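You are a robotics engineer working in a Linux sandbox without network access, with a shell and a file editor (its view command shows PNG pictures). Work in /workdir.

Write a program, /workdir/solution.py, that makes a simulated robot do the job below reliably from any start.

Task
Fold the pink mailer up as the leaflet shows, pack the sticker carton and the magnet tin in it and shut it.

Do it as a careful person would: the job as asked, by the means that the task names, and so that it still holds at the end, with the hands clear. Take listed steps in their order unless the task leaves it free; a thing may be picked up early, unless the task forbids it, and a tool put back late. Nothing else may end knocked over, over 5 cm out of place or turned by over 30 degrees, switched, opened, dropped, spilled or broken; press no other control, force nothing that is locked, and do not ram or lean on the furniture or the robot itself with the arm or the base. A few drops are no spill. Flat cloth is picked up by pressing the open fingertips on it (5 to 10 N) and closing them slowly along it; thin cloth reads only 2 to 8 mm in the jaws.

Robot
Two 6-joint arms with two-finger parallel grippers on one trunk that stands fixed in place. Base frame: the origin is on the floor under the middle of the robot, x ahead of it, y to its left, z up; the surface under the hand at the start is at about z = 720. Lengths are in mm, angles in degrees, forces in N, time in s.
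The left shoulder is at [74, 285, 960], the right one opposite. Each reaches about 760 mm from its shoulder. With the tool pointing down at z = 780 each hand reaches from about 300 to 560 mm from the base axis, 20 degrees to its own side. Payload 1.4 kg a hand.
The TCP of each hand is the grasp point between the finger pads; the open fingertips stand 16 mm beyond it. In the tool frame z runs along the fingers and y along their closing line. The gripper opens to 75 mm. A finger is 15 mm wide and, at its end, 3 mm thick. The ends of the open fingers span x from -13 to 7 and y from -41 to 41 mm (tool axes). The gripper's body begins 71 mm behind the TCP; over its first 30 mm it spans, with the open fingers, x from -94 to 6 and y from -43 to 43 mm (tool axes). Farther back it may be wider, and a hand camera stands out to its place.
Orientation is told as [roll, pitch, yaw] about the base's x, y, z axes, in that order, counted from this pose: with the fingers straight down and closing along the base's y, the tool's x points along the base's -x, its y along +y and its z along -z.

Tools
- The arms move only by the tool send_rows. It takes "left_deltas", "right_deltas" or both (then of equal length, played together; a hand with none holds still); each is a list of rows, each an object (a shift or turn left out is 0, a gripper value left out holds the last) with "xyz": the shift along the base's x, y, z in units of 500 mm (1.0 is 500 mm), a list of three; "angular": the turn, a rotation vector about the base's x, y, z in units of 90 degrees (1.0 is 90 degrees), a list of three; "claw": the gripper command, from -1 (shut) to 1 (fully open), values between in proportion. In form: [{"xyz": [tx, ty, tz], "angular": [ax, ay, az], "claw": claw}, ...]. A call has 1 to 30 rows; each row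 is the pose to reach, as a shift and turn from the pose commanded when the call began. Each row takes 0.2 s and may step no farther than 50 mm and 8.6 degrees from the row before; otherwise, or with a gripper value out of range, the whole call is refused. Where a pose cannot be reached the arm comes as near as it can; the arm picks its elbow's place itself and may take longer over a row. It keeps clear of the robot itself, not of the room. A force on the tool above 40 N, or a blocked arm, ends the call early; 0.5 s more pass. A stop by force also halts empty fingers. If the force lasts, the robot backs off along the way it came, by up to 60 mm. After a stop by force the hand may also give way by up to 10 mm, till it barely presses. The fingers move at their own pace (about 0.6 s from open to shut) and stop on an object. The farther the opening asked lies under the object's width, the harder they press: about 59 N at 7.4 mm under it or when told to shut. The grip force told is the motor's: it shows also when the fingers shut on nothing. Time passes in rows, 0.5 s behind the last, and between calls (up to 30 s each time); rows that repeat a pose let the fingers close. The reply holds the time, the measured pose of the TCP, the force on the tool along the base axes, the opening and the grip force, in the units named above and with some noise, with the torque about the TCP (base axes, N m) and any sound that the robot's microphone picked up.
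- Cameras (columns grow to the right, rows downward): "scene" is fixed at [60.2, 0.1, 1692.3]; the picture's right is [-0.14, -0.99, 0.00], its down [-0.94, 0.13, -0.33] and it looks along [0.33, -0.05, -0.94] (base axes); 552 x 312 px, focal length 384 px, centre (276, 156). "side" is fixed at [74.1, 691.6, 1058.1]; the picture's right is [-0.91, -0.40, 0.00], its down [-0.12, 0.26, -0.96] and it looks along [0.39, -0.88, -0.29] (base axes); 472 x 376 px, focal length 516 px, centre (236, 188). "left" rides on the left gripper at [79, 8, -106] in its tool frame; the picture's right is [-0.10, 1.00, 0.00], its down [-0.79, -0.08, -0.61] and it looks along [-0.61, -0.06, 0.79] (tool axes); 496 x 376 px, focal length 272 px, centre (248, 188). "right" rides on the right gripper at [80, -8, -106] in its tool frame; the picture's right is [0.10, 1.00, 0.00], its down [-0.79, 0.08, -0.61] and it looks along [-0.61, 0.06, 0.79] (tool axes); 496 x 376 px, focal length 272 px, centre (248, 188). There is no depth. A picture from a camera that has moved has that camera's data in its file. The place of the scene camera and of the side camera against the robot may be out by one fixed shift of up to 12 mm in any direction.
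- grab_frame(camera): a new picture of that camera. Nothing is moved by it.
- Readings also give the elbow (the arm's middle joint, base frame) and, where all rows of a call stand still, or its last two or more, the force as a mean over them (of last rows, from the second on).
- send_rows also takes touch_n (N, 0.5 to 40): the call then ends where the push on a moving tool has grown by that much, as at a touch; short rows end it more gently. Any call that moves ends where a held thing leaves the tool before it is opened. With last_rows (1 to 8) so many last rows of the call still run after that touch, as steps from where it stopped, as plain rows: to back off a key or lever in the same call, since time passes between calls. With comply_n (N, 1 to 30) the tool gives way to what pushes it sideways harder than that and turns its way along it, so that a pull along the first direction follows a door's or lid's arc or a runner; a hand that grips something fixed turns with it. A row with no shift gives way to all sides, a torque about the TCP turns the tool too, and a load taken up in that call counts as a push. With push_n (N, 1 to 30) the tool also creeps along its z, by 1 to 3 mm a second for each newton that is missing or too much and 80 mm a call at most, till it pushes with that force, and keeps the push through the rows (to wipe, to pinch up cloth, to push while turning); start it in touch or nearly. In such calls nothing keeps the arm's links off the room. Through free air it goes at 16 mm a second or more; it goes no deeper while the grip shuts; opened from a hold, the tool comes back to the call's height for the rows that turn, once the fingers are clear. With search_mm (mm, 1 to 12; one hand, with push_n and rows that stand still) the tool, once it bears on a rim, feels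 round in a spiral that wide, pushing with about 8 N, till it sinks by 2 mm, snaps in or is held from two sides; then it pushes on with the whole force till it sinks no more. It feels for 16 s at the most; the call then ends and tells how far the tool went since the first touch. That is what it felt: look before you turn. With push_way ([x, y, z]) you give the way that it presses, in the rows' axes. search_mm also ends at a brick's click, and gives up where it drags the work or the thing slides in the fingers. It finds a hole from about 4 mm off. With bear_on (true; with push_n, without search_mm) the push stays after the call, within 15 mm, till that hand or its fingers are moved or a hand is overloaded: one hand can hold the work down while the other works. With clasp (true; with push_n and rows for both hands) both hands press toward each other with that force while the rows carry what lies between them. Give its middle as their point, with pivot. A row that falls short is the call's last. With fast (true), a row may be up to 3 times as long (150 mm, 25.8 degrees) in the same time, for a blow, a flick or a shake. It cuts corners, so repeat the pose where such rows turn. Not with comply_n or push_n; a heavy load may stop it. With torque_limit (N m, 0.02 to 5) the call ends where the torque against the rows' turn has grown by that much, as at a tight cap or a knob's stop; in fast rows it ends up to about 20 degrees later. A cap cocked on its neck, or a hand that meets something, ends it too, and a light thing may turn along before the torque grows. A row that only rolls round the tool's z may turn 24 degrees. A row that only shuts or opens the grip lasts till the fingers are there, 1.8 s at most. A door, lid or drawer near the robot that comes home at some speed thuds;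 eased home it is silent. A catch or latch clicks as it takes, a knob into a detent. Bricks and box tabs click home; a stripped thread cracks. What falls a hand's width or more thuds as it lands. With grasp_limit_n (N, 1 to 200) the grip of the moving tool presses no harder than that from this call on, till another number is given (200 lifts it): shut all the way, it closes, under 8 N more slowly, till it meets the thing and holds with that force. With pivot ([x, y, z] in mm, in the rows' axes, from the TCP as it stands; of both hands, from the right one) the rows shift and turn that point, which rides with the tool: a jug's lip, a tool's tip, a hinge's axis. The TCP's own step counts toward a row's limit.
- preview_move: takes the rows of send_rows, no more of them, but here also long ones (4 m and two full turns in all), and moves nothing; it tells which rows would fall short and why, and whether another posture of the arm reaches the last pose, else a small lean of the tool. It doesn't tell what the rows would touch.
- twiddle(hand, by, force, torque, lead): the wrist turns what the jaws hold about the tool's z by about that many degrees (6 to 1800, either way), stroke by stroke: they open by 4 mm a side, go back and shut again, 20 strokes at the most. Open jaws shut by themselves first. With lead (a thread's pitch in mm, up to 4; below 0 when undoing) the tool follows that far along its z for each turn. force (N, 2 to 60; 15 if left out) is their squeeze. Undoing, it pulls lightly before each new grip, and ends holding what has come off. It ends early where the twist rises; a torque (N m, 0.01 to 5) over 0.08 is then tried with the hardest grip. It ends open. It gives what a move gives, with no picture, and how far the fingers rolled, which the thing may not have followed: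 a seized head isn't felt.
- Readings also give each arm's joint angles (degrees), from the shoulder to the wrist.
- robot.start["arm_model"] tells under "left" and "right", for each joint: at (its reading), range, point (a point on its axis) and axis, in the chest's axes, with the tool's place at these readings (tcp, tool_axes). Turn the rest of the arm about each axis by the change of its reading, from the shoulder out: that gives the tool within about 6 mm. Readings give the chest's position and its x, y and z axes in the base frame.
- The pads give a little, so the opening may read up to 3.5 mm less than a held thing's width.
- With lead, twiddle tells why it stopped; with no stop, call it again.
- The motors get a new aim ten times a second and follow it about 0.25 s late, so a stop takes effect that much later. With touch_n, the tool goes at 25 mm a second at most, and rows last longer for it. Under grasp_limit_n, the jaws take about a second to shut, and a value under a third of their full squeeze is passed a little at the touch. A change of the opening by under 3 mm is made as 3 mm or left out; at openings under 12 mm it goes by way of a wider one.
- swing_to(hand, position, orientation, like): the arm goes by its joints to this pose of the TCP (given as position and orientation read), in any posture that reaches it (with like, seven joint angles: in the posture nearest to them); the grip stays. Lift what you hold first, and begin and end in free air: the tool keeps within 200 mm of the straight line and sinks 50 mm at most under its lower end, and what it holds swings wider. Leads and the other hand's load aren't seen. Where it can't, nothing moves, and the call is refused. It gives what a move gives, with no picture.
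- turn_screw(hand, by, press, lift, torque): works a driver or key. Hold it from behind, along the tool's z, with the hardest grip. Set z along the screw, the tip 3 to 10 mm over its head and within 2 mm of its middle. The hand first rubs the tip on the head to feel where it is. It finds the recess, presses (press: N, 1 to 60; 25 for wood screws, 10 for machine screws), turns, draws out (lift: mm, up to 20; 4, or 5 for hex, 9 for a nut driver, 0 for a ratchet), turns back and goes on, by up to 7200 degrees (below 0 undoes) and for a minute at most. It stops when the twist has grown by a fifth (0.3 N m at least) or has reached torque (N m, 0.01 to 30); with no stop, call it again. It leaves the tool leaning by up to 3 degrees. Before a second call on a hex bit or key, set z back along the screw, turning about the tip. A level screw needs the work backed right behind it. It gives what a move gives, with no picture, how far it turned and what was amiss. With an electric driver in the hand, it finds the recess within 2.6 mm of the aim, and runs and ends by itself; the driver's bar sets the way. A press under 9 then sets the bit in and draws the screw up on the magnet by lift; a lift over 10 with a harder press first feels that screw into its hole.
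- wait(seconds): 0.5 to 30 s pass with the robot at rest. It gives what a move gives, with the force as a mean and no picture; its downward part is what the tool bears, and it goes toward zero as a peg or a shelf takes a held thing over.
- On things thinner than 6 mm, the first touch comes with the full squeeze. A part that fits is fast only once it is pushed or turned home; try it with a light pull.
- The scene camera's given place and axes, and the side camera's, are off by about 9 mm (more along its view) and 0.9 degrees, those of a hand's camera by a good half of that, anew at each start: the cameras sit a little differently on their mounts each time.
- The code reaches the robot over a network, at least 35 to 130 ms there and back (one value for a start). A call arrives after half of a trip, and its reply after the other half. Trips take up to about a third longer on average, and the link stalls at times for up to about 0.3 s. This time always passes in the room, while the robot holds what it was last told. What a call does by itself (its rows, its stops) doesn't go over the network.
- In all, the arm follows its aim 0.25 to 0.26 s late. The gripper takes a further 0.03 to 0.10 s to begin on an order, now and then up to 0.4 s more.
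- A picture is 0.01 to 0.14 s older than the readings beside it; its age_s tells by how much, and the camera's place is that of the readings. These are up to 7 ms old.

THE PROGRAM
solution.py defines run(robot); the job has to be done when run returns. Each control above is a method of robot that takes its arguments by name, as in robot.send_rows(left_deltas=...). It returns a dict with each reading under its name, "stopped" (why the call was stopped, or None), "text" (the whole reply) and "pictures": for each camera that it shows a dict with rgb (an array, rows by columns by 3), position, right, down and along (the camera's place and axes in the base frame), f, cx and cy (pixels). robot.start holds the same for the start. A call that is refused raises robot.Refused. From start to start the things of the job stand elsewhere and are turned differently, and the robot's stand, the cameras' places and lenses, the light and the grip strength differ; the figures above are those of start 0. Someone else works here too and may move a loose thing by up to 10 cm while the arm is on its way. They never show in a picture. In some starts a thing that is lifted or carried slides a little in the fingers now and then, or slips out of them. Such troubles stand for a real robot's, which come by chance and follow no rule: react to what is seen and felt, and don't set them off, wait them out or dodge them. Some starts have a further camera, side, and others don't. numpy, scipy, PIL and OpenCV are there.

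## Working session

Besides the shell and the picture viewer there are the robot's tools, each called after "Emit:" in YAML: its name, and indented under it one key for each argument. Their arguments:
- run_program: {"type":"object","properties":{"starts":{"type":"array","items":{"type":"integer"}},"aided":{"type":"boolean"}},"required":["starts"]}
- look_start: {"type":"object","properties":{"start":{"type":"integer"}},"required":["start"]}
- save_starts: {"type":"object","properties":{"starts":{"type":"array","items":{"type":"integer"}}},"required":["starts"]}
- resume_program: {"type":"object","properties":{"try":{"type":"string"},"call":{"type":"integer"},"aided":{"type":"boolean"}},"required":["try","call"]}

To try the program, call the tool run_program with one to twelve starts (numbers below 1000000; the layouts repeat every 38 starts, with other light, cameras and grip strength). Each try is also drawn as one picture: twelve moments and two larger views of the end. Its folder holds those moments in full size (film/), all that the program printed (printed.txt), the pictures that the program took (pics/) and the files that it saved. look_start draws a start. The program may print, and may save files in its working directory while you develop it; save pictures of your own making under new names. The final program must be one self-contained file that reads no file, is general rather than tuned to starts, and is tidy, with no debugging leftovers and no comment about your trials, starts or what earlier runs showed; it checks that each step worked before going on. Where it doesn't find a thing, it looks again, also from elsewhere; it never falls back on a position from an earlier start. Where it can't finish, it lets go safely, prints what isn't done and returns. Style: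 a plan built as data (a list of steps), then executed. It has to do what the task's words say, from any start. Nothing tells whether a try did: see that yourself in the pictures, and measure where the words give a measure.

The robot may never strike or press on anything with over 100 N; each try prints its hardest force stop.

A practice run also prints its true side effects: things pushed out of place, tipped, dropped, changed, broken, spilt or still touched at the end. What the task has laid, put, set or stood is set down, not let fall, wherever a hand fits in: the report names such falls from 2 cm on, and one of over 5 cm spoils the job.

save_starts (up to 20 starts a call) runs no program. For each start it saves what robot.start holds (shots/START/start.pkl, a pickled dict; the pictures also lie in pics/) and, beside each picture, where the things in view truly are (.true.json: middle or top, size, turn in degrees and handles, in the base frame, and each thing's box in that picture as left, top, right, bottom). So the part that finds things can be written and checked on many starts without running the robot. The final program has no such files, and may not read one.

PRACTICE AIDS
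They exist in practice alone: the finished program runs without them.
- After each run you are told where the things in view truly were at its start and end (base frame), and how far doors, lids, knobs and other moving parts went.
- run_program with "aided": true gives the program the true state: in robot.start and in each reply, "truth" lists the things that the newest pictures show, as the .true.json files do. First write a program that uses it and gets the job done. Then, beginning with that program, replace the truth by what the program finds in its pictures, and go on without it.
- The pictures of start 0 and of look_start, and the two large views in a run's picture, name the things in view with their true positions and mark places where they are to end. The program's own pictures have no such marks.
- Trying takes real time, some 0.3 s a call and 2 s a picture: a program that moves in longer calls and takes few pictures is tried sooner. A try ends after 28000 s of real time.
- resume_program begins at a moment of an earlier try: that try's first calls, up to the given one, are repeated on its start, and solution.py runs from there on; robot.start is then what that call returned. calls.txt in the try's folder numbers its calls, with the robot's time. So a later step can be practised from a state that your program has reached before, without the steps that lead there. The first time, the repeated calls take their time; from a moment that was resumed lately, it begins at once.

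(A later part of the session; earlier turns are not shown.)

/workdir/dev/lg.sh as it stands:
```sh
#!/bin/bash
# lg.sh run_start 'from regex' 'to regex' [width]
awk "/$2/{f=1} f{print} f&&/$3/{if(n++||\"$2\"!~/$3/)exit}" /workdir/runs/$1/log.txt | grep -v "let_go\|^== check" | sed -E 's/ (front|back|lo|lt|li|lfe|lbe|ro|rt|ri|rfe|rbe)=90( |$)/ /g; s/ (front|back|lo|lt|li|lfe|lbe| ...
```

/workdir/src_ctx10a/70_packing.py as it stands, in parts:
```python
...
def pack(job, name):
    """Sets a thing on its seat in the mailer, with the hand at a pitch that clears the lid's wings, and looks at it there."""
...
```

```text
truly, parts that move: pink mailer right back ear turns from 90 (shut) to 0 (open) degrees: 0 at the start, -78.5 to 163.9 on the way, 89.5 at the end; pink mailer right wall top turns from 90 (shut) to 0 (open) degrees: 0 at the start, 0 to 91.5 on the way, 89 at the end; pink mailer right outer wall turns from 90 (shut) to 0 (open) degrees: -0 at the start, -0 to 90.4 on the way, 89.5 at the end; pink mailer right inner wall turns from 90 (shut) to 0 (open) degrees: 0 at the start, 0 to 110.5 on the way, 90.3 at the end; pink mailer right lid wing turns from 90 (shut) to 0 (open) degrees: 0 at the start, 0 to 170 on the way, 92.4 at the end; pink mailer left wall top turns from 90 (shut) to 0 (open) degrees: 0 at the start, 0 to 99.3 on the way, 93.9 at the end; pink mailer back wall turns from 90 (shut) to 0 (open) degrees: -0 at the start, -0 to 161.3 on the way, 91.2 at the end; pink mailer left outer wall turns from 90 (shut) to 0 (open) degrees: -0 at the start, -0 to 90.4 on the way, 89.6 at the end
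12@626 pack the carton: ok x2 Trying to pack the carton: the carton is not firmly in the fingers
13@691 pack the tin: ok x2 Trying to pack the tin: the tin is not firmly in the fingers
end 14 (409,-11,-115) err(-2,-4,-0) front=89 back=91 lid=83[91] tuck=86 lo=90 lt=90 li=90[85] lfe=90 lbe=90 lw=94 ro=90 rt=90 ri=90 rfe=90 rbe=90 rw=92 real 1658s

start 6: the program ran to its end; ended at 1020 s after 710 calls; force stops 0; side effects: none; picture: runs/068_start6/film.png
truly, at the start (base frame, mm): pink mailer middle [359.0, 61.0, 721.0], turned -115.0 degrees; sticker carton middle [367.0, 347.0, 728.0], turned -99.0 degrees; pink mailer inside top [363.0, 59.0, 723.0], turned -115.0 degrees; magnet tin middle [448.0, -279.0, 728.0], turned -111.0 degrees; pink mailer right wall top middle [293.0, -80.0, 721.0], turned to 0.0 degrees (shut 90.0, open 0.0); pink mailer right outer wall middle [307.0, -51.0, 721.0], turned to -0.0 degrees (shut 90.0, open 0.0); pink mailer right inner wall middle [279.0, -110.0, 721.0], turned to 0.0 degrees (shut 90.0, open 0.0); pink mailer right front ear middle [234.0, -7.0, 721.0], turned to -0.0 degrees (shut 90.0, open 0.0); pink mailer front wall middle [281.0, 97.0, 721.0], turned to 0.0 degrees (shut 90.0, open 0.0); pink mailer left front ear middle [331.0, 201.0, 721.0], turned to -0.0 degrees (shut 90.0, open 0.0); pink mailer right back ear middle [387.0, -79.0, 721.0], turned to 0.0 degrees (shut 90.0, open 0.0); pink mailer left outer wall middle [411.0, 172.0, 721.0], turned to -0.0 degrees (shut 90.0, open 0.0); pink mailer left wall top middle [425.0, 202.0, 721.0], turned to 0.0 degrees (shut 90.0, open 0.0); pink mailer left inner wall middle [439.0, 231.0, 721.0], turned to 0.0 degrees (shut 90.0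, open 0.0); pink mailer back wall middle [437.0, 24.0, 721.0], turned to -0.0 degrees (shut 90.0, open 0.0); pink mailer left back ear middle [485.0, 129.0, 721.0], turned to 0.0 degrees (shut 90.0, open 0.0)
truly, at the end (base frame, mm): pink mailer middle [411.0, -12.0, 721.0], turned -115.0 degrees; sticker carton middle [425.0, 4.0, 731.0], turned 155.0 degrees; pink mailer inside top [415.0, -14.0, 723.0], turned -115.0 degrees; magnet tin middle [400.0, -45.0, 731.0], turned -48.0 degrees; pink mailer right wall top middle [374.0, -94.0, 781.0], turned to 88.4 degrees (shut 90.0, open 0.0); pink mailer right outer wall middle [372.0, -97.0, 751.0], turned to 89.5 degrees (shut 90.0, open 0.0); pink mailer right back ear middle [402.0, -107.0, 749.0], turned to 89.5 degrees (shut 90.0, open 0.0); pink mailer right inner wall middle [375.0, -90.0, 752.0], turned to 90.9 degrees (shut 90.0, open 0.0); pink mailer right lid wing middle [378.0, -86.0, 756.0], turned to 91.1 degrees (shut 90.0, open 0.0); pink mailer right front ear middle [345.0, -80.0, 750.0], turned to 89.5 degrees (shut 90.0, open 0.0); pink mailer left front ear middle [420.0, 83.0, 750.0], turned to 89.5 degrees (shut 90.0, open 0.0); pink mailer left wall top middle [449.0, 70.0, 780.0], turned to 93.7 degrees (shut 90.0, open 0.0); pink mailer left outer wall middle [450.0, 73.0, 751.0], turned to 89.5 degrees (shut 90.0, open 0.0); pink mailer left inner wall middle [447.0, 67.0, 751.0], turned to 85.6 degrees (shut 90.0, open 0.0); pink mailer left lid wing middle [446.0, 62.0, 757.0], turned to 90.7 degrees (shut 90.0, open 0.0); pink mailer left back ear middle [477.0, 57.0, 749.0], turned to 89.5 degrees (shut 90.0, open 0.0)
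truly, parts that move: pink mailer right wall top turns from 90 (shut) to 0 (open) degrees: 0 at the start, 0 to 94 on the way, 88.4 at the end; pink mailer right outer wall turns from 90 (shut) to 0 (open) degrees: -0 at the start, -0 to 90.4 on the way, 89.5 at the end; pink mailer right inner wall turns from 90 (shut) to 0 (open) degrees: 0 at the start, 0 to 110.9 on the way, 90.9 at the end; pink mailer right front ear turns from 90 (shut) to 0 (open) degrees: -0 at the start, -78.9 to 172 on the way, 89.5 at the end; pink mailer front wall turns from 90 (shut) to 0 (open) degrees: 0 at the start, 0 to 161.6 on the way, 89.5 at the end; pink mailer left front ear turns from 90 (shut) to 0 (open) degrees: -0 at the start, -78.9 to 171.9 on the way, 89.5 at the end; pink mailer right back ear turns from 90 (shut) to 0 (open) degrees: 0 at the start, -78 to 163.4 on the way, 89.5 at the end; pink mailer left outer wall turns from 90 (shut) to 0 (open) degrees: -0 at the start, -0 to 90.4 on the way, 89.5 at the end
end 14 (411,-12,-115) err(-0,0,-0) front=89 back=91 lid=83[92] tuck=83[88] lo=90 lt=90 li=90[86] lfe=90 lbe=90 lw=91 ro=90 rt=90 ri=90 rfe=90 rbe=90 rw=91 real 1542s

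start 27: the program ran to its end; ended at 1094 s after 742 calls; force stops 0; side effects: none; picture: runs/068_start27/film.png
truly, at the start (base frame, mm): pink mailer middle [460.0, -35.0, 721.0], turned -48.0 degrees; sticker carton middle [495.0, 257.0, 728.0], turned -29.0 degrees; pink mailer inside top [463.0, -32.0, 723.0], turned -48.0 degrees; magnet tin middle [429.0, -382.0, 728.0], turned 173.0 degrees; pink mailer left inner wall middle [334.0, 105.0, 721.0], turned to 0.0 degrees (shut 90.0, open 0.0); pink mailer left wall top middle [355.0, 81.0, 721.0], turned to 0.0 degrees (shut 90.0, open 0.0); pink mailer left outer wall middle [378.0, 56.0, 721.0], turned to -0.0 degrees (shut 90.0, open 0.0); pink mailer left front ear middle [320.0, -7.0, 721.0], turned to -0.0 degrees (shut 90.0, open 0.0); pink mailer left back ear middle [446.0, 107.0, 721.0], turned to 0.0 degrees (shut 90.0, open 0.0); pink mailer front wall middle [397.0, -92.0, 721.0], turned to 0.0 degrees (shut 90.0, open 0.0); pink mailer left lid wing middle [517.0, 157.0, 721.0], turned to 0.0 degrees (shut 90.0, open 0.0); pink mailer right front ear middle [474.0, -177.0, 721.0], turned to -0.0 degrees (shut 90.0, open 0.0); pink mailer back wall middle [524.0, 23.0, 721.0], turned to -0.0 degrees (shut 90.0, open 0.0); pink mailer lid middle [586.0, 80.0, 721.0], turned to -0.0 degrees (shut 90.0, open 0.0); pink mailer right outer wall middle [543.0, -126.0, 721.0], turned to -0.0 degrees (shut 90.0, open 0.0); pink mailer right wall top middle [565.0, -150.0, 721.0], turned to 0.0 degrees (shut 90.0, open 0.0)
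truly, at the end (base frame, mm): pink mailer middle [409.0, -13.0, 721.0], turned -115.0 degrees; sticker carton middle [430.0, 4.0, 731.0], turned -25.0 degrees; pink mailer inside top [413.0, -14.0, 723.0], turned -115.0 degrees; magnet tin middle [398.0, -46.0, 731.0], turned -122.0 degrees; pink mailer right wall top middle [371.0, -94.0, 781.0], turned to 86.9 degrees (shut 90.0, open 0.0); pink mailer right outer wall middle [369.0, -97.0, 751.0], turned to 89.5 degrees (shut 90.0, open 0.0); pink mailer right back ear middle [399.0, -107.0, 749.0], turned to 89.5 degrees (shut 90.0, open 0.0); pink mailer right inner wall middle [372.0, -91.0, 752.0], turned to 92.4 degrees (shut 90.0, open 0.0); pink mailer right lid wing middle [375.0, -86.0, 757.0], turned to 93.2 degrees (shut 90.0, open 0.0); pink mailer right front ear middle [342.0, -81.0, 750.0], turned to 89.5 degrees (shut 90.0, open 0.0); pink mailer left front ear middle [419.0, 82.0, 750.0], turned to 89.5 degrees (shut 90.0, open 0.0); pink mailer left wall top middle [447.0, 69.0, 781.0], turned to 88.2 degrees (shut 90.0, open 0.0); pink mailer left outer wall middle [449.0, 72.0, 751.0], turned to 89.5 degrees (shut 90.0, open 0.0); pink mailer left inner wall middle [446.0, 66.0, 752.0], turned to 91.1 degrees (shut 90.0, open 0.0); pink mailer left lid wing middle [445.0, 61.0, 757.0], turned to 90.6 degrees (shut 90.0, open 0.0); pink mailer lid middle [410.0, -13.0, 778.0], turned to 91.5 degrees (shut 90.0, open 0.0)
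truly, parts that move: pink mailer left inner wall turns from 90 (shut) to 0 (open) degrees: 0 at the start, 0 to 107.4 on the way, 91.1 at the end; pink mailer left wall top turns from 90 (shut) to 0 (open) degrees: 0 at the start, 0 to 98.6 on the way, 88.2 at the end; pink mailer left outer wall turns from 90 (shut) to 0 (open) degrees: -0 at the start, -0 to 90.4 on the way, 89.5 at the end; pink mailer left front ear turns from 90 (shut) to 0 (open) degrees: -0 at the start, -75.7 to 171.9 on the way, 89.5 at the end; pink mailer left back ear turns from 90 (shut) to 0 (open) degrees: 0 at the start, -56.8 to 154.3 on the way, 89.5 at the end; pink mailer front wall turns from 90 (shut) to 0 (open) degrees: 0 at the start, 0 to 160.6 on the way, 89.5 at the end; pink mailer left lid wing turns from 90 (shut) to 0 (open) degrees: 0 at the start, -0.4 to 171.7 on the way, 90.6 at the end; pink mailer right front ear turns from 90 (shut) to 0 (open) degrees: -0 at the start, -75.7 to 172 on the way, 89.5 at the end
5@228 fold the right ears in: ok x2 
12@592 pack the carton: ok x2 Trying to pack the carton: the carton is not firmly in the fingers
end 14 (409,-14,-115) err(-0,-1,-0) front=89 back=91 lid=89 tuck=80[88] lo=90 lt=90 li=90 lfe=90 lbe=90 lw=91 ro=90 rt=90 ri=90 rfe=90 rbe=90 rw=92 real 1637s

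start 0: the program ran to its end; ended at 946 s after 630 calls; force stops 0; side effects: none; picture: runs/068_start0/film.png
truly, at the start (base frame, mm): pink mailer middle [371.0, -136.0, 721.0], turned -17.0 degrees; sticker carton middle [348.0, 199.0, 728.0], turned -45.0 degrees; pink mailer inside top [373.0, -132.0, 723.0], turned -17.0 degrees; magnet tin middle [403.0, -407.0, 728.0], turned -75.0 degrees; pink mailer left back ear middle [287.0, -21.0, 721.0], turned to 0.0 degrees (shut 90.0, open 0.0); pink mailer left lid wing middle [323.0, 58.0, 721.0], turned to 0.0 degrees (shut 90.0, open 0.0); pink mailer left wall top middle [223.0, -90.0, 721.0], turned to -0.0 degrees (shut 90.0, open 0.0); pink mailer left outer wall middle [254.0, -99.0, 721.0], turned to -0.0 degrees (shut 90.0, open 0.0); pink mailer left inner wall middle [192.0, -80.0, 721.0], turned to -0.0 degrees (shut 90.0, open 0.0); pink mailer back wall middle [397.0, -54.0, 721.0], turned to -0.0 degrees (shut 90.0, open 0.0); pink mailer lid middle [422.0, 27.0, 721.0], turned to -0.0 degrees (shut 90.0, open 0.0); pink mailer tuck flap middle [446.0, 104.0, 721.0], turned to 0.0 degrees (shut 90.0, open 0.0); pink mailer left front ear middle [237.0, -183.0, 721.0], turned to -0.0 degrees (shut 90.0, open 0.0); pink mailer front wall middle [346.0, -218.0, 721.0], turned to 0.0 degrees (shut 90.0, open 0.0); pink mailer right lid wing middle [521.0, -3.0, 721.0], turned to 0.0 degrees (shut 90.0, open 0.0); pink mailer right back ear middle [506.0, -89.0, 721.0], turned to 0.0 degrees (shut 90.0, open 0.0)
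truly, at the end (base frame, mm): pink mailer middle [409.0, -15.0, 721.0], turned -91.0 degrees; sticker carton middle [438.0, 382.0, 728.0], turned 0.0 degrees; pink mailer inside top [413.0, -15.0, 723.0], turned -91.0 degrees; magnet tin middle [403.0, -407.0, 728.0], turned -75.0 degrees; pink mailer right inner wall middle [405.0, -197.0, 742.0], turned to 12.0 degrees (shut 90.0, open 0.0); pink mailer right front ear middle [348.0, -128.0, 750.0], turned to 6.5 degrees (shut 90.0, open 0.0); pink mailer right wall top middle [405.0, -171.0, 723.0], turned to 26.0 degrees (shut 90.0, open 0.0); pink mailer left inner wall middle [414.0, 173.0, 722.0], turned to -0.0 degrees (shut 90.0, open 0.0); pink mailer right outer wall middle [406.0, -138.0, 722.0], turned to 0.0 degrees (shut 90.0, open 0.0); pink mailer left front ear middle [355.0, 101.0, 750.0], turned to 6.9 degrees (shut 90.0, open 0.0); pink mailer left wall top middle [413.0, 140.0, 722.0], turned to 0.9 degrees (shut 90.0, open 0.0); pink mailer right lid wing middle [502.0, -121.0, 822.0], turned to 0.0 degrees (shut 90.0, open 0.0); pink mailer right back ear middle [439.0, -109.0, 750.0], turned to 84.3 degrees (shut 90.0, open 0.0); pink mailer left outer wall middle [413.0, 108.0, 722.0], turned to 0.1 degrees (shut 90.0, open 0.0); pink mailer left lid wing middle [507.0, 86.0, 821.0], turned to -0.2 degrees (shut 90.0, open 0.0); pink mailer left back ear middle [444.0, 74.0, 750.0], turned to 89.4 degrees (shut 90.0, open 0.0)
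truly, parts that move: pink mailer left back ear turns from 90 (shut) to 0 (open) degrees: 0 at the start, -78.9 to 168 on the way, 89.4 at the end; pink mailer left lid wing turns from 90 (shut) to 0 (open) degrees: 0 at the start, -0.2 to 0.1 on the way, -0.2 at the end; pink mailer left wall top turns from 90 (shut) to 0 (open) degrees: -0 at the start, -0 to 1.1 on the way, 0.9 at the end; pink mailer left outer wall turns from 90 (shut) to 0 (open) degrees: -0 at the start, -0 to 0.5 on the way, 0.1 at the end; pink mailer left inner wall turns from 90 (shut) to 0 (open) degrees: -0 at the start, -0 to -0 on the way, -0 at the end; pink mailer back wall turns from 90 (shut) to 0 (open) degrees: -0 at the start, -0 to 161.7 on the way, 89.1 at the end; pink mailer lid turns from 90 (shut) to 0 (open) degrees: -0 at the start, -73.9 to 14.4 on the way, -41.8 at the end; pink mailer tuck flap turns from 90 (shut) to 0 (open) degrees: 0 at the start, 0 to 40.1 on the way, 13.4 at the end
6@230 fold the left ears in: ok x2 
7@299 fold and lock the right side: FAILED x4 Trying to fold and lock the right side: the right side stays flat; Trying to fold and lock the right side: the right side stays flat; Trying to fold and lock the right side: the right side stays flat; Trying to fold and lock the right side: the right side stays flat
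end 7 (411,-18,-91) err(2,-3,-0) front=81 back=89 lid=-42 tuck=15 lfe=76[7] lbe=89 rt=18[26] ri=21[12] rfe=100[6] rbe=84 real 1477s

start 8: the program ran to its end; ended at 1112 s after 773 calls; force stops 1, the hardest at 40 N; side effects: none; picture: runs/068_start8/film.png
truly, at the start (base frame, mm): pink mailer middle [316.0, -126.0, 721.0], turned -56.0 degrees; sticker carton middle [311.0, 150.0, 728.0], turned -3.0 degrees; pink mailer inside top [320.0, -124.0, 723.0], turned -56.0 degrees; magnet tin middle [348.0, -439.0, 728.0], turned -166.0 degrees; pink mailer left back ear middle [321.0, 17.0, 721.0], turned to 0.0 degrees (shut 90.0, open 0.0); pink mailer left wall top middle [228.0, 3.0, 721.0], turned to 0.0 degrees (shut 90.0, open 0.0); pink mailer left outer wall middle [247.0, -24.0, 721.0], turned to -0.0 degrees (shut 90.0, open 0.0); pink mailer left inner wall middle [210.0, 30.0, 721.0], turned to 0.0 degrees (shut 90.0, open 0.0); pink mailer left lid wing middle [399.0, 56.0, 721.0], turned to 0.0 degrees (shut 90.0, open 0.0); pink mailer left front ear middle [182.0, -79.0, 721.0], turned to -0.0 degrees (shut 90.0, open 0.0); pink mailer back wall middle [387.0, -77.0, 721.0], turned to -0.0 degrees (shut 90.0, open 0.0); pink mailer right front ear middle [311.0, -268.0, 721.0], turned to -0.0 degrees (shut 90.0, open 0.0); pink mailer lid middle [457.0, -30.0, 721.0], turned to -0.0 degrees (shut 90.0, open 0.0); pink mailer right inner wall middle [422.0, -281.0, 721.0], turned to 0.0 degrees (shut 90.0, open 0.0); pink mailer front wall middle [245.0, -174.0, 721.0], turned to 0.0 degrees (shut 90.0, open 0.0); pink mailer right wall top middle [404.0, -255.0, 721.0], turned to 0.0 degrees (shut 90.0, open 0.0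)
truly, at the end (base frame, mm): pink mailer middle [404.0, -2.0, 721.0], turned -104.0 degrees; sticker carton middle [396.0, 385.0, 728.0], turned 0.0 degrees; pink mailer inside top [408.0, -3.0, 723.0], turned -104.0 degrees; magnet tin middle [348.0, -439.0, 728.0], turned -166.0 degrees; pink mailer right lid wing middle [451.0, -95.0, 839.0], turned to 100.2 degrees (shut 90.0, open 0.0); pink mailer right wall top middle [381.0, -90.0, 781.0], turned to 88.4 degrees (shut 90.0, open 0.0); pink mailer right outer wall middle [381.0, -93.0, 751.0], turned to 89.5 degrees (shut 90.0, open 0.0); pink mailer left wall top middle [426.0, 85.0, 781.0], turned to 90.1 degrees (shut 90.0, open 0.0); pink mailer left front ear middle [396.0, 92.0, 749.0], turned to 89.5 degrees (shut 90.0, open 0.0); pink mailer right front ear middle [351.0, -82.0, 749.0], turned to 89.5 degrees (shut 90.0, open 0.0); pink mailer right inner wall middle [382.0, -86.0, 752.0], turned to 90.9 degrees (shut 90.0, open 0.0); pink mailer right back ear middle [412.0, -98.0, 750.0], turned to 89.5 degrees (shut 90.0, open 0.0); pink mailer left outer wall middle [427.0, 88.0, 751.0], turned to 89.5 degrees (shut 90.0, open 0.0); pink mailer left inner wall middle [425.0, 81.0, 751.0], turned to 89.2 degrees (shut 90.0, open 0.0); pink mailer left lid wing middle [490.0, 60.0, 839.0], turned to 91.0 degrees (shut 90.0, open 0.0); pink mailer left back ear middle [457.0, 77.0, 750.0], turned to 89.5 degrees (shut 90.0, open 0.0)
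truly, parts that move: pink mailer left back ear turns from 90 (shut) to 0 (open) degrees: 0 at the start, -78.9 to 158.8 on the way, 89.5 at the end; pink mailer left wall top turns from 90 (shut) to 0 (open) degrees: 0 at the start, 0 to 99.2 on the way, 90.1 at the end; pink mailer left outer wall turns from 90 (shut) to 0 (open) degrees: -0 at the start, -0 to 90.4 on the way, 89.5 at the end; pink mailer left inner wall turns from 90 (shut) to 0 (open) degrees: 0 at the start, 0 to 107.9 on the way, 89.2 at the end; pink mailer left lid wing turns from 90 (shut) to 0 (open) degrees: 0 at the start, -1.4 to 172 on the way, 91 at the end; pink mailer left front ear turns from 90 (shut) to 0 (open) degrees: -0 at the start, -78.9 to 166.7 on the way, 89.5 at the end; pink mailer back wall turns from 90 (shut) to 0 (open) degrees: -0 at the start, -0 to 161.4 on the way, 90.3 at the end; pink mailer right front ear turns from 90 (shut) to 0 (open) degrees: -0 at the start, -78.9 to 170.5 on the way, 89.5 at the end
7@282 fold and lock the right side: ok x2 
11@571 fold the right wing: FAILED x4 
end 11 (404,-0,-104) err(-0,2,-0) front=91 back=90 lid=-34 tuck=62 lo=90 lt=90 li=90 lfe=90 lbe=90 lw=94 ro=90 rt=90 ri=90 rfe=90 rbe=90 rw=0[100] real 1912s

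start 36: the program ran to its end; ended at 906 s after 613 calls; force stops 0; side effects: none; picture: runs/068_start36/film.png
truly, at the start (base frame, mm): pink mailer middle [430.0, 68.0, 721.0], turned -174.0 degrees; sticker carton middle [496.0, 350.0, 728.0], turned 130.0 degrees; pink mailer inside top [430.0, 64.0, 723.0], turned -174.0 degrees; magnet tin middle [480.0, -276.0, 728.0], turned 112.0 degrees; pink mailer right lid wing middle [345.0, -113.0, 721.0], turned to 0.0 degrees (shut 90.0, open 0.0); pink mailer right front ear middle [306.0, 140.0, 721.0], turned to -0.0 degrees (shut 90.0, open 0.0); pink mailer front wall middle [420.0, 153.0, 721.0], turned to 0.0 degrees (shut 90.0, open 0.0); pink mailer right back ear middle [325.0, -29.0, 721.0], turned to 0.0 degrees (shut 90.0, open 0.0); pink mailer right outer wall middle [307.0, 55.0, 721.0], turned to -0.0 degrees (shut 90.0, open 0.0); pink mailer lid middle [448.0, -101.0, 721.0], turned to -0.0 degrees (shut 90.0, open 0.0); pink mailer right wall top middle [275.0, 51.0, 721.0], turned to -0.0 degrees (shut 90.0, open 0.0); pink mailer back wall middle [439.0, -17.0, 721.0], turned to -0.0 degrees (shut 90.0, open 0.0); pink mailer tuck flap middle [457.0, -181.0, 721.0], turned to 0.0 degrees (shut 90.0, open 0.0); pink mailer right inner wall middle [243.0, 48.0, 721.0], turned to -0.0 degrees (shut 90.0, open 0.0); pink mailer left front ear middle [534.0, 165.0, 721.0], turned to -0.0 degrees (shut 90.0, open 0.0); pink mailer left outer wall middle [552.0, 82.0, 721.0], turned to -0.0 degrees (shut 90.0, open 0.0)
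truly, at the end (base frame, mm): pink mailer middle [409.0, -18.0, 721.0], turned -93.0 degrees; sticker carton middle [437.0, 384.0, 728.0], turned 180.0 degrees; pink mailer inside top [413.0, -18.0, 723.0], turned -93.0 degrees; magnet tin middle [440.0, -384.0, 728.0], turned 112.0 degrees; pink mailer right inner wall middle [400.0, -189.0, 770.0], turned to 14.7 degrees (shut 90.0, open 0.0); pink mailer right wall top middle [401.0, -169.0, 744.0], turned to 18.3 degrees (shut 90.0, open 0.0); pink mailer left inner wall middle [419.0, 170.0, 722.0], turned to -0.0 degrees (shut 90.0, open 0.0); pink mailer right outer wall middle [402.0, -139.0, 732.0], turned to 20.4 degrees (shut 90.0, open 0.0); pink mailer right front ear middle [371.0, -108.0, 751.0], turned to 85.8 degrees (shut 90.0, open 0.0); pink mailer right lid wing middle [499.0, -127.0, 822.0], turned to 0.1 degrees (shut 90.0, open 0.0); pink mailer left wall top middle [418.0, 138.0, 722.0], turned to 0.0 degrees (shut 90.0, open 0.0); pink mailer right back ear middle [437.0, -112.0, 750.0], turned to 83.8 degrees (shut 90.0, open 0.0); pink mailer left front ear middle [381.0, 75.0, 751.0], turned to 87.7 degrees (shut 90.0, open 0.0); pink mailer left outer wall middle [416.0, 105.0, 722.0], turned to 0.0 degrees (shut 90.0, open 0.0); pink mailer left lid wing middle [511.0, 80.0, 821.0], turned to -1.5 degrees (shut 90.0, open 0.0); pink mailer left back ear middle [447.0, 73.0, 750.0], turned to 83.5 degrees (shut 90.0, open 0.0)
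truly, parts that move: pink mailer right lid wing turns from 90 (shut) to 0 (open) degrees: 0 at the start, 0 to 0.1 on the way, 0.1 at the end; pink mailer right front ear turns from 90 (shut) to 0 (open) degrees: -0 at the start, -77.5 to 168.3 on the way, 85.8 at the end; pink mailer front wall turns from 90 (shut) to 0 (open) degrees: 0 at the start, 0 to 160.9 on the way, 86.7 at the end; pink mailer right back ear turns from 90 (shut) to 0 (open) degrees: 0 at the start, -78.1 to 162.2 on the way, 83.8 at the end; pink mailer right outer wall turns from 90 (shut) to 0 (open) degrees: -0 at the start, -0 to 49.4 on the way, 20.4 at the end; pink mailer lid turns from 90 (shut) to 0 (open) degrees: -0 at the start, -72.6 to 14.2 on the way, -40.7 at the end; pink mailer right wall top turns from 90 (shut) to 0 (open) degrees: -0 at the start, -0 to 37.6 on the way, 18.3 at the end; pink mailer back wall turns from 90 (shut) to 0 (open) degrees: -0 at the start, -0 to 161.1 on the way, 88.2 at the end
7@261 fold and lock the right side: FAILED x4 Trying to fold and lock the right side: the right side stays flat; Trying to fold and lock the right side: the right side stays flat; Trying to fold and lock the right side: the right side stays flat; Trying to fold and lock the right side: the right side stays flat
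end 7 (409,-18,-94) err(0,0,-1) front=87 back=88 lid=-40 tuck=13 lfe=87 lbe=83 ro=20 rt=16 ri=19 rfe=85 rbe=84 real 1431s

start 12: the program ran to its end; ended at 1100 s after 733 calls; force stops 0; side effects: none; picture: runs/068_start12/film.png
truly, at the start (base frame, mm): pink mailer middle [402.0, -155.0, 721.0], turned -159.0 degrees; sticker carton middle [423.0, 110.0, 728.0], turned 94.0 degrees; pink mailer inside top [404.0, -159.0, 723.0], turned -159.0 degrees; magnet tin middle [431.0, -500.0, 728.0], turned 9.0 degrees; pink mailer front wall middle [372.0, -75.0, 721.0], turned to 0.0 degrees (shut 90.0, open 0.0); pink mailer right front ear middle [265.0, -117.0, 721.0], turned to -0.0 degrees (shut 90.0, open 0.0); pink mailer right lid wing middle [366.0, -352.0, 721.0], turned to 0.0 degrees (shut 90.0, open 0.0); pink mailer right back ear middle [325.0, -275.0, 721.0], turned to 0.0 degrees (shut 90.0, open 0.0); pink mailer left front ear middle [480.0, -35.0, 721.0], turned to -0.0 degrees (shut 90.0, open 0.0); pink mailer right outer wall middle [287.0, -199.0, 721.0], turned to -0.0 degrees (shut 90.0, open 0.0); pink mailer right inner wall middle [226.0, -222.0, 721.0], turned to -0.0 degrees (shut 90.0, open 0.0); pink mailer right wall top middle [256.0, -210.0, 721.0], turned to -0.0 degrees (shut 90.0, open 0.0); pink mailer lid middle [463.0, -314.0, 721.0], turned to -0.0 degrees (shut 90.0, open 0.0); pink mailer back wall middle [433.0, -236.0, 721.0], turned to -0.0 degrees (shut 90.0, open 0.0); pink mailer tuck flap middle [491.0, -390.0, 721.0], turned to 0.0 degrees (shut 90.0, open 0.0); pink mailer left outer wall middle [517.0, -111.0, 721.0], turned to -0.0 degrees (shut 90.0, open 0.0)
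truly, at the end (base frame, mm): pink mailer middle [411.0, -5.0, 721.0], turned -115.0 degrees; sticker carton middle [435.0, 7.0, 731.0], turned 156.0 degrees; pink mailer inside top [415.0, -7.0, 723.0], turned -115.0 degrees; magnet tin middle [398.0, -39.0, 731.0], turned 74.0 degrees; pink mailer right wall top middle [373.0, -87.0, 781.0], turned to 87.7 degrees (shut 90.0, open 0.0); pink mailer right outer wall middle [372.0, -90.0, 751.0], turned to 89.5 degrees (shut 90.0, open 0.0); pink mailer right back ear middle [401.0, -100.0, 749.0], turned to 89.5 degrees (shut 90.0, open 0.0); pink mailer right inner wall middle [375.0, -83.0, 752.0], turned to 91.5 degrees (shut 90.0, open 0.0); pink mailer right lid wing middle [377.0, -79.0, 756.0], turned to 91.5 degrees (shut 90.0, open 0.0); pink mailer right front ear middle [344.0, -73.0, 750.0], turned to 89.5 degrees (shut 90.0, open 0.0); pink mailer left front ear middle [420.0, 90.0, 750.0], turned to 89.5 degrees (shut 90.0, open 0.0); pink mailer left wall top middle [449.0, 77.0, 780.0], turned to 93.7 degrees (shut 90.0, open 0.0); pink mailer left outer wall middle [450.0, 80.0, 751.0], turned to 89.5 degrees (shut 90.0, open 0.0); pink mailer left inner wall middle [447.0, 73.0, 751.0], turned to 85.6 degrees (shut 90.0, open 0.0); pink mailer left lid wing middle [446.0, 68.0, 757.0], turned to 93.3 degrees (shut 90.0, open 0.0); pink mailer left back ear middle [477.0, 64.0, 749.0], turned to 89.5 degrees (shut 90.0, open 0.0)
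truly, parts that move: pink mailer front wall turns from 90 (shut) to 0 (open) degrees: 0 at the start, -0.1 to 159.9 on the way, 89.4 at the end; pink mailer right front ear turns from 90 (shut) to 0 (open) degrees: -0 at the start, -73.6 to 171.9 on the way, 89.5 at the end; pink mailer right lid wing turns from 90 (shut) to 0 (open) degrees: 0 at the start, -1.2 to 172 on the way, 91.5 at the end; pink mailer right back ear turns from 90 (shut) to 0 (open) degrees: 0 at the start, -78.3 to 162.6 on the way, 89.5 at the end; pink mailer left front ear turns from 90 (shut) to 0 (open) degrees: -0 at the start, -73.6 to 165.3 on the way, 89.5 at the end; pink mailer right outer wall turns from 90 (shut) to 0 (open) degrees: -0 at the start, -0 to 90.5 on the way, 89.5 at the end; pink mailer right inner wall turns from 90 (shut) to 0 (open) degrees: -0 at the start, -0 to 111.7 on the way, 91.5 at the end; pink mailer right wall top turns from 90 (shut) to 0 (open) degrees: -0 at the start, -0.1 to 89.2 on the way, 87.7 at the end
12@572 pack the carton: ok x2 Trying to pack the carton: the carton is not firmly in the fingers
end 14 (410,-11,-115) err(-1,-6,0) front=89 back=91 lid=85[92] tuck=84 lo=90 lt=90 li=90[86] lfe=90 lbe=90 lw=93 ro=90 rt=90 ri=90 rfe=90 rbe=90 rw=91 real 1629s

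start 31: the program ran to its end; ended at 967 s after 646 calls; force stops 0; side effects: none; picture: runs/068_start31/film.png
truly, at the start (base frame, mm): pink mailer middle [292.0, -237.0, 721.0], turned -68.0 degrees; sticker carton middle [407.0, 162.0, 728.0], turned 159.0 degrees; pink mailer inside top [296.0, -236.0, 723.0], turned -68.0 degrees; magnet tin middle [434.0, -470.0, 728.0], turned 88.0 degrees; pink mailer left inner wall middle [221.0, -63.0, 721.0], turned to 0.0 degrees (shut 90.0, open 0.0); pink mailer left wall top middle [233.0, -93.0, 721.0], turned to 0.0 degrees (shut 90.0, open 0.0); pink mailer left back ear middle [327.0, -99.0, 721.0], turned to 0.0 degrees (shut 90.0, open 0.0); pink mailer left outer wall middle [246.0, -123.0, 721.0], turned to -0.0 degrees (shut 90.0, open 0.0); pink mailer right front ear middle [257.0, -375.0, 721.0], turned to -0.0 degrees (shut 90.0, open 0.0); pink mailer right outer wall middle [339.0, -351.0, 721.0], turned to -0.0 degrees (shut 90.0, open 0.0); pink mailer right wall top middle [351.0, -381.0, 721.0], turned to 0.0 degrees (shut 90.0, open 0.0); pink mailer right inner wall middle [363.0, -411.0, 721.0], turned to 0.0 degrees (shut 90.0, open 0.0); pink mailer left lid wing middle [412.0, -77.0, 721.0], turned to 0.0 degrees (shut 90.0, open 0.0); pink mailer front wall middle [213.0, -269.0, 721.0], turned to 0.0 degrees (shut 90.0, open 0.0); pink mailer left front ear middle [170.0, -163.0, 721.0], turned to -0.0 degrees (shut 90.0, open 0.0); pink mailer right back ear middle [414.0, -312.0, 721.0], turned to 0.0 degrees (shut 90.0, open 0.0)
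truly, at the end (base frame, mm): pink mailer middle [414.0, -10.0, 721.0], turned -96.0 degrees; sticker carton middle [441.0, 387.0, 728.0], turned -180.0 degrees; pink mailer inside top [418.0, -10.0, 723.0], turned -96.0 degrees; magnet tin middle [434.0, -470.0, 728.0], turned 88.0 degrees; pink mailer right inner wall middle [393.0, -192.0, 739.0], turned to 4.4 degrees (shut 90.0, open 0.0); pink mailer right wall top middle [396.0, -164.0, 723.0], turned to 25.1 degrees (shut 90.0, open 0.0); pink mailer right front ear middle [342.0, -117.0, 750.0], turned to 6.7 degrees (shut 90.0, open 0.0); pink mailer left inner wall middle [435.0, 177.0, 722.0], turned to 0.0 degrees (shut 90.0, open 0.0); pink mailer right outer wall middle [400.0, -132.0, 722.0], turned to 0.4 degrees (shut 90.0, open 0.0); pink mailer right lid wing middle [502.0, -124.0, 821.0], turned to 0.0 degrees (shut 90.0, open 0.0); pink mailer left wall top middle [432.0, 145.0, 722.0], turned to 0.9 degrees (shut 90.0, open 0.0); pink mailer left front ear middle [386.0, 84.0, 754.0], turned to 89.1 degrees (shut 90.0, open 0.0); pink mailer right back ear middle [438.0, -106.0, 752.0], turned to 81.9 degrees (shut 90.0, open 0.0); pink mailer left outer wall middle [428.0, 113.0, 722.0], turned to 0.2 degrees (shut 90.0, open 0.0); pink mailer left back ear middle [459.0, 79.0, 752.0], turned to 81.6 degrees (shut 90.0, open 0.0); pink mailer left lid wing middle [526.0, 82.0, 821.0], turned to -1.5 degrees (shut 90.0, open 0.0)
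truly, parts that move: pink mailer left inner wall turns from 90 (shut) to 0 (open) degrees: 0 at the start, 0 to 0.1 on the way, 0 at the end; pink mailer left wall top turns from 90 (shut) to 0 (open) degrees: 0 at the start, 0 to 1.2 on the way, 0.9 at the end; pink mailer left back ear turns from 90 (shut) to 0 (open) degrees: 0 at the start, -70.5 to 156.4 on the way, 81.6 at the end; pink mailer left outer wall turns from 90 (shut) to 0 (open) degrees: -0 at the start, -0 to 0.6 on the way, 0.2 at the end; pink mailer right front ear turns from 90 (shut) to 0 (open) degrees: -0 at the start, -78.9 to 43.7 on the way, 6.7 at the end; pink mailer right outer wall turns from 90 (shut) to 0 (open) degrees: -0 at the start, -0 to 3.9 on the way, 0.4 at the end; pink mailer right wall top turns from 90 (shut) to 0 (open) degrees: 0 at the start, 0 to 59.8 on the way, 25.1 at the end; pink mailer right inner wall turns from 90 (shut) to 0 (open) degrees: 0 at the start, 0 to 19.5 on the way, 4.4 at the end
7@289 fold and lock the right side: FAILED x4 Trying to fold and lock the right side: the right side stays flat; Trying to fold and lock the right side: the right side stays flat; Trying to fold and lock the right side: the right side stays flat; Trying to fold and lock the right side: the right side stays flat
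end 7 (417,-12,-97) err(3,-2,-1) front=78 back=84 lid=-36 tuck=13 lfe=104[89] lbe=81 rt=12[25] ri=19[4] rfe=93[7] rbe=82 real 1492s

start 18: the program ran to its end; ended at 1076 s after 717 calls; force stops 0; side effects: none; picture: runs/068_start18/film.png
truly, at the start (base frame, mm): pink mailer middle [396.0, -197.0, 721.0], turned -84.0 degrees; sticker carton middle [503.0, 193.0, 728.0], turned 121.0 degrees; pink mailer inside top [400.0, -197.0, 723.0], turned -84.0 degrees; magnet tin middle [531.0, -442.0, 728.0], turned -14.0 degrees; pink mailer right front ear middle [323.0, -320.0, 721.0], turned to -0.0 degrees (shut 90.0, open 0.0); pink mailer right inner wall middle [414.0, -384.0, 721.0], turned to 0.0 degrees (shut 90.0, open 0.0); pink mailer right wall top middle [411.0, -352.0, 721.0], turned to 0.0 degrees (shut 90.0, open 0.0); pink mailer right outer wall middle [408.0, -320.0, 721.0], turned to -0.0 degrees (shut 90.0, open 0.0); pink mailer front wall middle [311.0, -205.0, 721.0], turned to 0.0 degrees (shut 90.0, open 0.0)
truly, at the end (base frame, mm): pink mailer middle [410.0, -11.0, 721.0], turned -114.0 degrees; sticker carton middle [428.0, 2.0, 731.0], turned 156.0 degrees; pink mailer inside top [414.0, -12.0, 723.0], turned -114.0 degrees; magnet tin middle [401.0, -47.0, 731.0], turned 72.0 degrees; pink mailer right wall top middle [373.0, -93.0, 781.0], turned to 89.6 degrees (shut 90.0, open 0.0); pink mailer right outer wall middle [372.0, -96.0, 751.0], turned to 89.5 degrees (shut 90.0, open 0.0); pink mailer right back ear middle [402.0, -106.0, 749.0], turned to 89.5 degrees (shut 90.0, open 0.0); pink mailer right inner wall middle [375.0, -89.0, 752.0], turned to 89.7 degrees (shut 90.0, open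 0.0); pink mailer right lid wing middle [378.0, -85.0, 757.0], turned to 92.5 degrees (shut 90.0, open 0.0); pink mailer right front ear middle [344.0, -80.0, 750.0], turned to 89.5 degrees (shut 90.0, open 0.0); pink mailer left front ear middle [418.0, 85.0, 750.0], turned to 89.5 degrees (shut 90.0, open 0.0); pink mailer left wall top middle [447.0, 72.0, 780.0], turned to 92.8 degrees (shut 90.0, open 0.0); pink mailer left outer wall middle [449.0, 75.0, 751.0], turned to 89.5 degrees (shut 90.0, open 0.0); pink mailer left inner wall middle [446.0, 68.0, 751.0], turned to 86.5 degrees (shut 90.0, open 0.0); pink mailer left lid wing middle [444.0, 64.0, 757.0], turned to 91.1 degrees (shut 90.0, open 0.0); pink mailer left back ear middle [476.0, 59.0, 749.0], turned to 89.5 degrees (shut 90.0, open 0.0)
truly, parts that move: pink mailer right front ear turns from 90 (shut) to 0 (open) degrees: -0 at the start, -78.9 to 170.8 on the way, 89.5 at the end; pink mailer right inner wall turns from 90 (shut) to 0 (open) degrees: 0 at the start, 0 to 109.7 on the way, 89.7 at the end; pink mailer right wall top turns from 90 (shut) to 0 (open) degrees: 0 at the start, 0 to 97.3 on the way, 89.6 at the end; pink mailer right outer wall turns from 90 (shut) to 0 (open) degrees: -0 at the start, -0 to 90.4 on the way, 89.5 at the end; pink mailer front wall turns from 90 (shut) to 0 (open) degrees: 0 at the start, 0 to 161.5 on the way, 89.5 at the end; pink mailer right back ear turns from 90 (shut) to 0 (open) degrees: 0 at the start, -58.9 to 168.1 on the way, 89.5 at the end; pink mailer back wall turns from 90 (shut) to 0 (open) degrees: -0 at the start, -0 to 151.3 on the way, 90.9 at the end; pink mailer left front ear turns from 90 (shut) to 0 (open) degrees: -0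 at the start, -78.9 to 170 on the way, 89.5 at the end
5@214 fold the right ears in: ok x2 
end 14 (409,-11,-115) err(-1,0,-1) front=89 back=91 lid=83[92] tuck=86 lo=90 lt=90 li=90 lfe=90 lbe=90 lw=92 ro=90 rt=90 ri=90 rfe=90 rbe=90 rw=92 real 1579s

start 11: the program ran to its end; ended at 1079 s after 759 calls; force stops 1, the hardest at 40 N; side effects: none; picture: runs/068_start11/film.png
truly, at the start (base frame, mm): pink mailer middle [332.0, 65.0, 721.0], turned 176.0 degrees; sticker carton middle [350.0, 332.0, 728.0], turned -59.0 degrees; pink mailer inside top [332.0, 61.0, 723.0], turned 176.0 degrees; magnet tin middle [339.0, -304.0, 728.0], turned 148.0 degrees; pink mailer front wall middle [338.0, 151.0, 721.0], turned to 0.0 degrees (shut 90.0, open 0.0); pink mailer right front ear middle [224.0, 158.0, 721.0], turned to -0.0 degrees (shut 90.0, open 0.0); pink mailer left front ear middle [453.0, 142.0, 721.0], turned to -0.0 degrees (shut 90.0, open 0.0); pink mailer right outer wall middle [210.0, 74.0, 721.0], turned to -0.0 degrees (shut 90.0, open 0.0); pink mailer right wall top middle [177.0, 76.0, 721.0], turned to -0.0 degrees (shut 90.0, open 0.0); pink mailer left outer wall middle [455.0, 57.0, 721.0], turned to -0.0 degrees (shut 90.0, open 0.0); pink mailer tuck flap middle [315.0, -185.0, 721.0], turned to 0.0 degrees (shut 90.0, open 0.0); pink mailer right inner wall middle [145.0, 78.0, 721.0], turned to -0.0 degrees (shut 90.0, open 0.0); pink mailer left wall top middle [488.0, 54.0, 721.0], turned to 0.0 degrees (shut 90.0, open 0.0); pink mailer back wall middle [326.0, -21.0, 721.0], turned to -0.0 degrees (shut 90.0, open 0.0); pink mailer right back ear middle [212.0, -11.0, 721.0], turned to 0.0 degrees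 (shut 90.0, open 0.0); pink mailer left inner wall middle [520.0, 52.0, 721.0], turned to 0.0 degrees (shut 90.0, open 0.0)
truly, at the end (base frame, mm): pink mailer middle [405.0, -14.0, 721.0], turned -115.0 degrees; sticker carton middle [424.0, -1.0, 731.0], turned -26.0 degrees; pink mailer inside top [409.0, -16.0, 723.0], turned -115.0 degrees; magnet tin middle [391.0, -43.0, 731.0], turned -149.0 degrees; pink mailer right wall top middle [367.0, -96.0, 781.0], turned to 89.1 degrees (shut 90.0, open 0.0); pink mailer right outer wall middle [365.0, -99.0, 751.0], turned to 89.5 degrees (shut 90.0, open 0.0); pink mailer right inner wall middle [368.0, -92.0, 752.0], turned to 90.2 degrees (shut 90.0, open 0.0); pink mailer right lid wing middle [371.0, -89.0, 756.0], turned to 90.4 degrees (shut 90.0, open 0.0); pink mailer left front ear middle [415.0, 81.0, 750.0], turned to 89.5 degrees (shut 90.0, open 0.0); pink mailer left wall top middle [444.0, 67.0, 780.0], turned to 92.8 degrees (shut 90.0, open 0.0); pink mailer left outer wall middle [445.0, 70.0, 751.0], turned to 89.5 degrees (shut 90.0, open 0.0); pink mailer left inner wall middle [442.0, 64.0, 751.0], turned to 86.5 degrees (shut 90.0, open 0.0); pink mailer left lid wing middle [441.0, 59.0, 757.0], turned to 90.5 degrees (shut 90.0, open 0.0); pink mailer left back ear middle [472.0, 54.0, 749.0], turned to 89.5 degrees (shut 90.0, open 0.0); pink mailer front wall middle [354.0, 10.0, 751.0], turned to 89.4 degrees (shut 90.0, open 0.0); pink mailer lid middle [406.0, -15.0, 778.0], turned to 91.4 degrees (shut 90.0, open 0.0)
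truly, parts that move: pink mailer front wall turns from 90 (shut) to 0 (open) degrees: 0 at the start, 0 to 161.5 on the way, 89.4 at the end; pink mailer right front ear turns from 90 (shut) to 0 (open) degrees: -0 at the start, -78.9 to 169.7 on the way, 89.5 at the end; pink mailer left front ear turns from 90 (shut) to 0 (open) degrees: -0 at the start, -78.9 to 170.3 on the way, 89.5 at the end; pink mailer right outer wall turns from 90 (shut) to 0 (open) degrees: -0 at the start, -0 to 90.4 on the way, 89.5 at the end; pink mailer right wall top turns from 90 (shut) to 0 (open) degrees: -0 at the start, -0 to 90.6 on the way, 89.1 at the end; pink mailer left outer wall turns from 90 (shut) to 0 (open) degrees: -0 at the start, -0.2 to 90.4 on the way, 89.5 at the end; pink mailer tuck flap turns from 90 (shut) to 0 (open) degrees: 0 at the start, 0 to 123.9 on the way, 88.2 at the end; pink mailer right inner wall turns from 90 (shut) to 0 (open) degrees: -0 at the start, -0 to 111.5 on the way, 90.2 at the end
5@192 fold the right ears in: ok x2 Trying to fold the right ears in: the right hand was stopped
end 14 (404,-12,-116) err(-1,2,-1) front=89 back=90 lid=84[91] tuck=84[88] lo=90 lt=90 li=90 lfe=90 lbe=90 lw=93 ro=90 rt=90 ri=90 rfe=90 rbe=90 rw=90 real 1615s
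```

```bash
cd /workdir; cp -r src src_ctx11a
dev/lg.sh 068_start0 '#### fold the right ears in try 1' '#### fold and lock the right side try 2' 150 | grep -v "^[0-9]* \(go\|settle\|take_front\|grip\)" | head -70
```

```text
#### fold the right ears in try 1
196 reach l(-43,-58,41.0) w36 F(0,0,0)
201 withdraw l(-41,-58,38.3) w2.5 g59 F(0,0,0)
203 withdraw l(-55,-58,93.4) w36 F(0,0,2)
[208] LOOK 0.87 n 940 1s (407,-1,-90) err(1,-3,0) front=91 back=82 lid=-39 tuck=13 lfe=-42 lbe=-42 rfe=-43 rbe=-41
210 reach l(-43,-14,13.8) w29 F(0,0,0)
212 set_down l(-44,-17,-0.5) w29 F(0,0,-24)
214 reach r(118,115,17.6) w0 F(-1,0,-1)
216 fold_ear r(57,42,15.2) w0 F(0,1,1) | rbe=164 rfe=-34
217 fold_ear r(139,48,14.9) w0 F(0,0,0) | front=92 rbe=85 rfe=-38
219 reach r(117,-114,15.0) w0 F(-1,1,-2)
221 fold_ear r(63,-50,8.5) w0 F(-4,0,-2) | rfe=43 x=419 y=18 yaw=-80
222 fold_ear r(139,-46,11.2) w0 F(2,0,2) | front=94 rfe=7
223 withdraw r(187,-59,57.4) w0 F(1,0,2)
224 withdraw l(-51,-31,62.5) w29 F(0,0,2)
[229] LOOK 0.83 n 944 1s (421,15,-79) err(1,-3,1) front=94 back=82 lid=-39 tuck=14 lfe=-42 lbe=-42 rfe=85[6] rbe=84
STEP 5 @193 fold the right ears in: ok x1 (421,15,-79) err(1,-3,1) front=94 back=82 lid=-39 tuck=14 lfe=-42 lbe=-42 rfe=85[6] rbe=84 
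#### fold the left ears in try 1
233 reach l(-40,-53,42.2) w36 F(0,0,-1)
239 withdraw l(-39,-52,38.9) w2.5 g59 F(0,0,0)
241 withdraw l(-52,-48,93.7) w36 F(0,0,1)
[246] LOOK 0.83 n 922 1s (410,1,-89) err(1,-3,1) front=94 back=82 lid=-39 tuck=14 lfe=-42 lbe=-42 rfe=87[6] rbe=84
248 reach r(41,-13,13.8) w30 F(0,0,-1)
250 set_down r(44,-16,1.6) w30 F(0,0,-25)
252 reach l(-117,114,17.3) w0 F(1,0,-1)
254 fold_ear l(-57,43,16.2) w0 F(0,1,0) | lbe=162 back=75 lfe=-36
255 fold_ear l(-140,48,15.1) w0 F(0,0,0) | lbe=83 lfe=-38
257 reach l(-117,-114,14.8) w0 F(1,1,-3)
259 fold_ear l(-77,-49,3.5) w0 F(11,1,-5) | lfe=42 x=420 y=-7 yaw=-97
260 fold_ear l(-141,-46,10.8) w0 F(-1,0,1) | lfe=7
261 withdraw l(-190,-58,57.0) w0 F(-1,0,1)
262 withdraw r(48,-32,65.4) w30 F(0,0,1)
[267] LOOK 0.74 n 810 1s (423,-11,-97) err(2,-4,0) front=94 back=75 lid=-40 tuck=14 lfe=73[7] lbe=43[83] rfe=88[6] rbe=85
#### fold the left ears in try 2
271 reach l(-40,-54,41.6) w36 F(0,0,-1)
275 withdraw l(-40,-54,37.9) w2.5 g59 F(0,0,0)
277 withdraw l(-52,-50,92.2) w36 F(0,0,2)
[282] LOOK 0.77 n 801 1s (408,0,-90) err(1,-3,0) front=94 back=75 lid=-39 tuck=15 lfe=76[7] lbe=53[83] rfe=89[6] rbe=84
284 reach r(42,-14,13.8) w30 F(0,0,0)
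286 set_down r(44,-17,1.4) w30 F(0,0,-25)
288 reach l(-119,80,16.2) w0 F(1,0,-1)
290 fold_ear l(-54,49,20.6) w0 F(0,1,0) | lbe=168 back=74
291 fold_ear l(-140,48,14.2) w0 F(0,0,0) | lbe=89
292 withdraw l(-192,33,54.4) w0 F(-1,0,1)
293 withdraw r(43,-38,65.8) w30 F(0,0,1)
[298] LOOK 0.83 n 887 1s (408,0,-90) err(1,-3,0) front=94 back=73 lid=-39 tuck=13 lfe=76[7] lbe=89 rfe=90[6] rbe=84
STEP 6 @230 fold the left ears in: ok x2 (408,0,-90) err(1,-3,0) front=94 back=73 lid=-39 tuck=13 lfe=76[7] lbe=89 rfe=90[6] rbe=84 
#### fold and lock the right side try 1
301 reach l(-88,24,15.4) w26 F(0,0,-1)
303 hold_ear l(-90,24,13.2) w1.9 g59 F(0,0,0) | y=0
304 hold_ear l(-89,18,0.8) w2.2 g59 F(-1,0,-21)
[306] LOOK 0.80 n 423 0s (408,-3,-89) err(0,-3,1) front=94 back=89 lid=-40 tuck=16 lfe=76[7] lbe=89 rfe=90[6] rbe=84
308 reach r(227,2,13.5) w0 F(0,0,-2)
310 set_down r(228,-1,-2.9) w0 F(0,0,-4)
311 peel r(215,-2,-1.4) w0 F(-7,0,1)
312 peel r(213,-2,15.0) w0 F(-8,0,1) | rt=8 ri=8
313 peel r(205,-3,32.1) w0 F(-8,0,-1) | rt=16 ri=20
314 peel r(198,-3,41.0) w0 F(-7,0,-2) | ri=31
315 peel r(224,-1,45.5) w0 F(0,0,1) | rt=2 ri=10
[318] LOOK 0.84 n 428 0s (408,-2,-90) err(0,-2,0) front=89 lid=-40 tuck=16 lfe=76[7] lbe=89 rt=-5[2] ri=17[10] rfe=90[6] rbe=84
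320 reach r(234,1,11.7) w0 F(-1,0,-1)
322 slip_under r(208,0,-0.7) w0 F(-2,0,-1)
323 crease_side r(180,1,54.7) w0 F(0,-1,2) | ro=4 rt=35 ri=31
324 follow r(146,-3,92.0) w0 F(1,0,1) | ro=-0 rt=15 ri=11
325 follow r(116,-1,102.9) w0 F(1,0,0)
326 crease_side r(194,-2,33.7) w0 F(0,0,0)
327 withdraw r(227,-9,60.2) w0 F(1,0,1) | front=81
[330] LOOK 0.79 n 410 1s (408,-2,-90) err(0,-2,0) front=81 lid=-40 tuck=16 lfe=76[7] lbe=89 rt=8[15] ri=19[11] rfe=90[6] rbe=84
332 reach r(233,1,10.5) w0 F(0,0,0)
333 slip_under r(206,0,-0.8) w0 F(-1,0,0)
```

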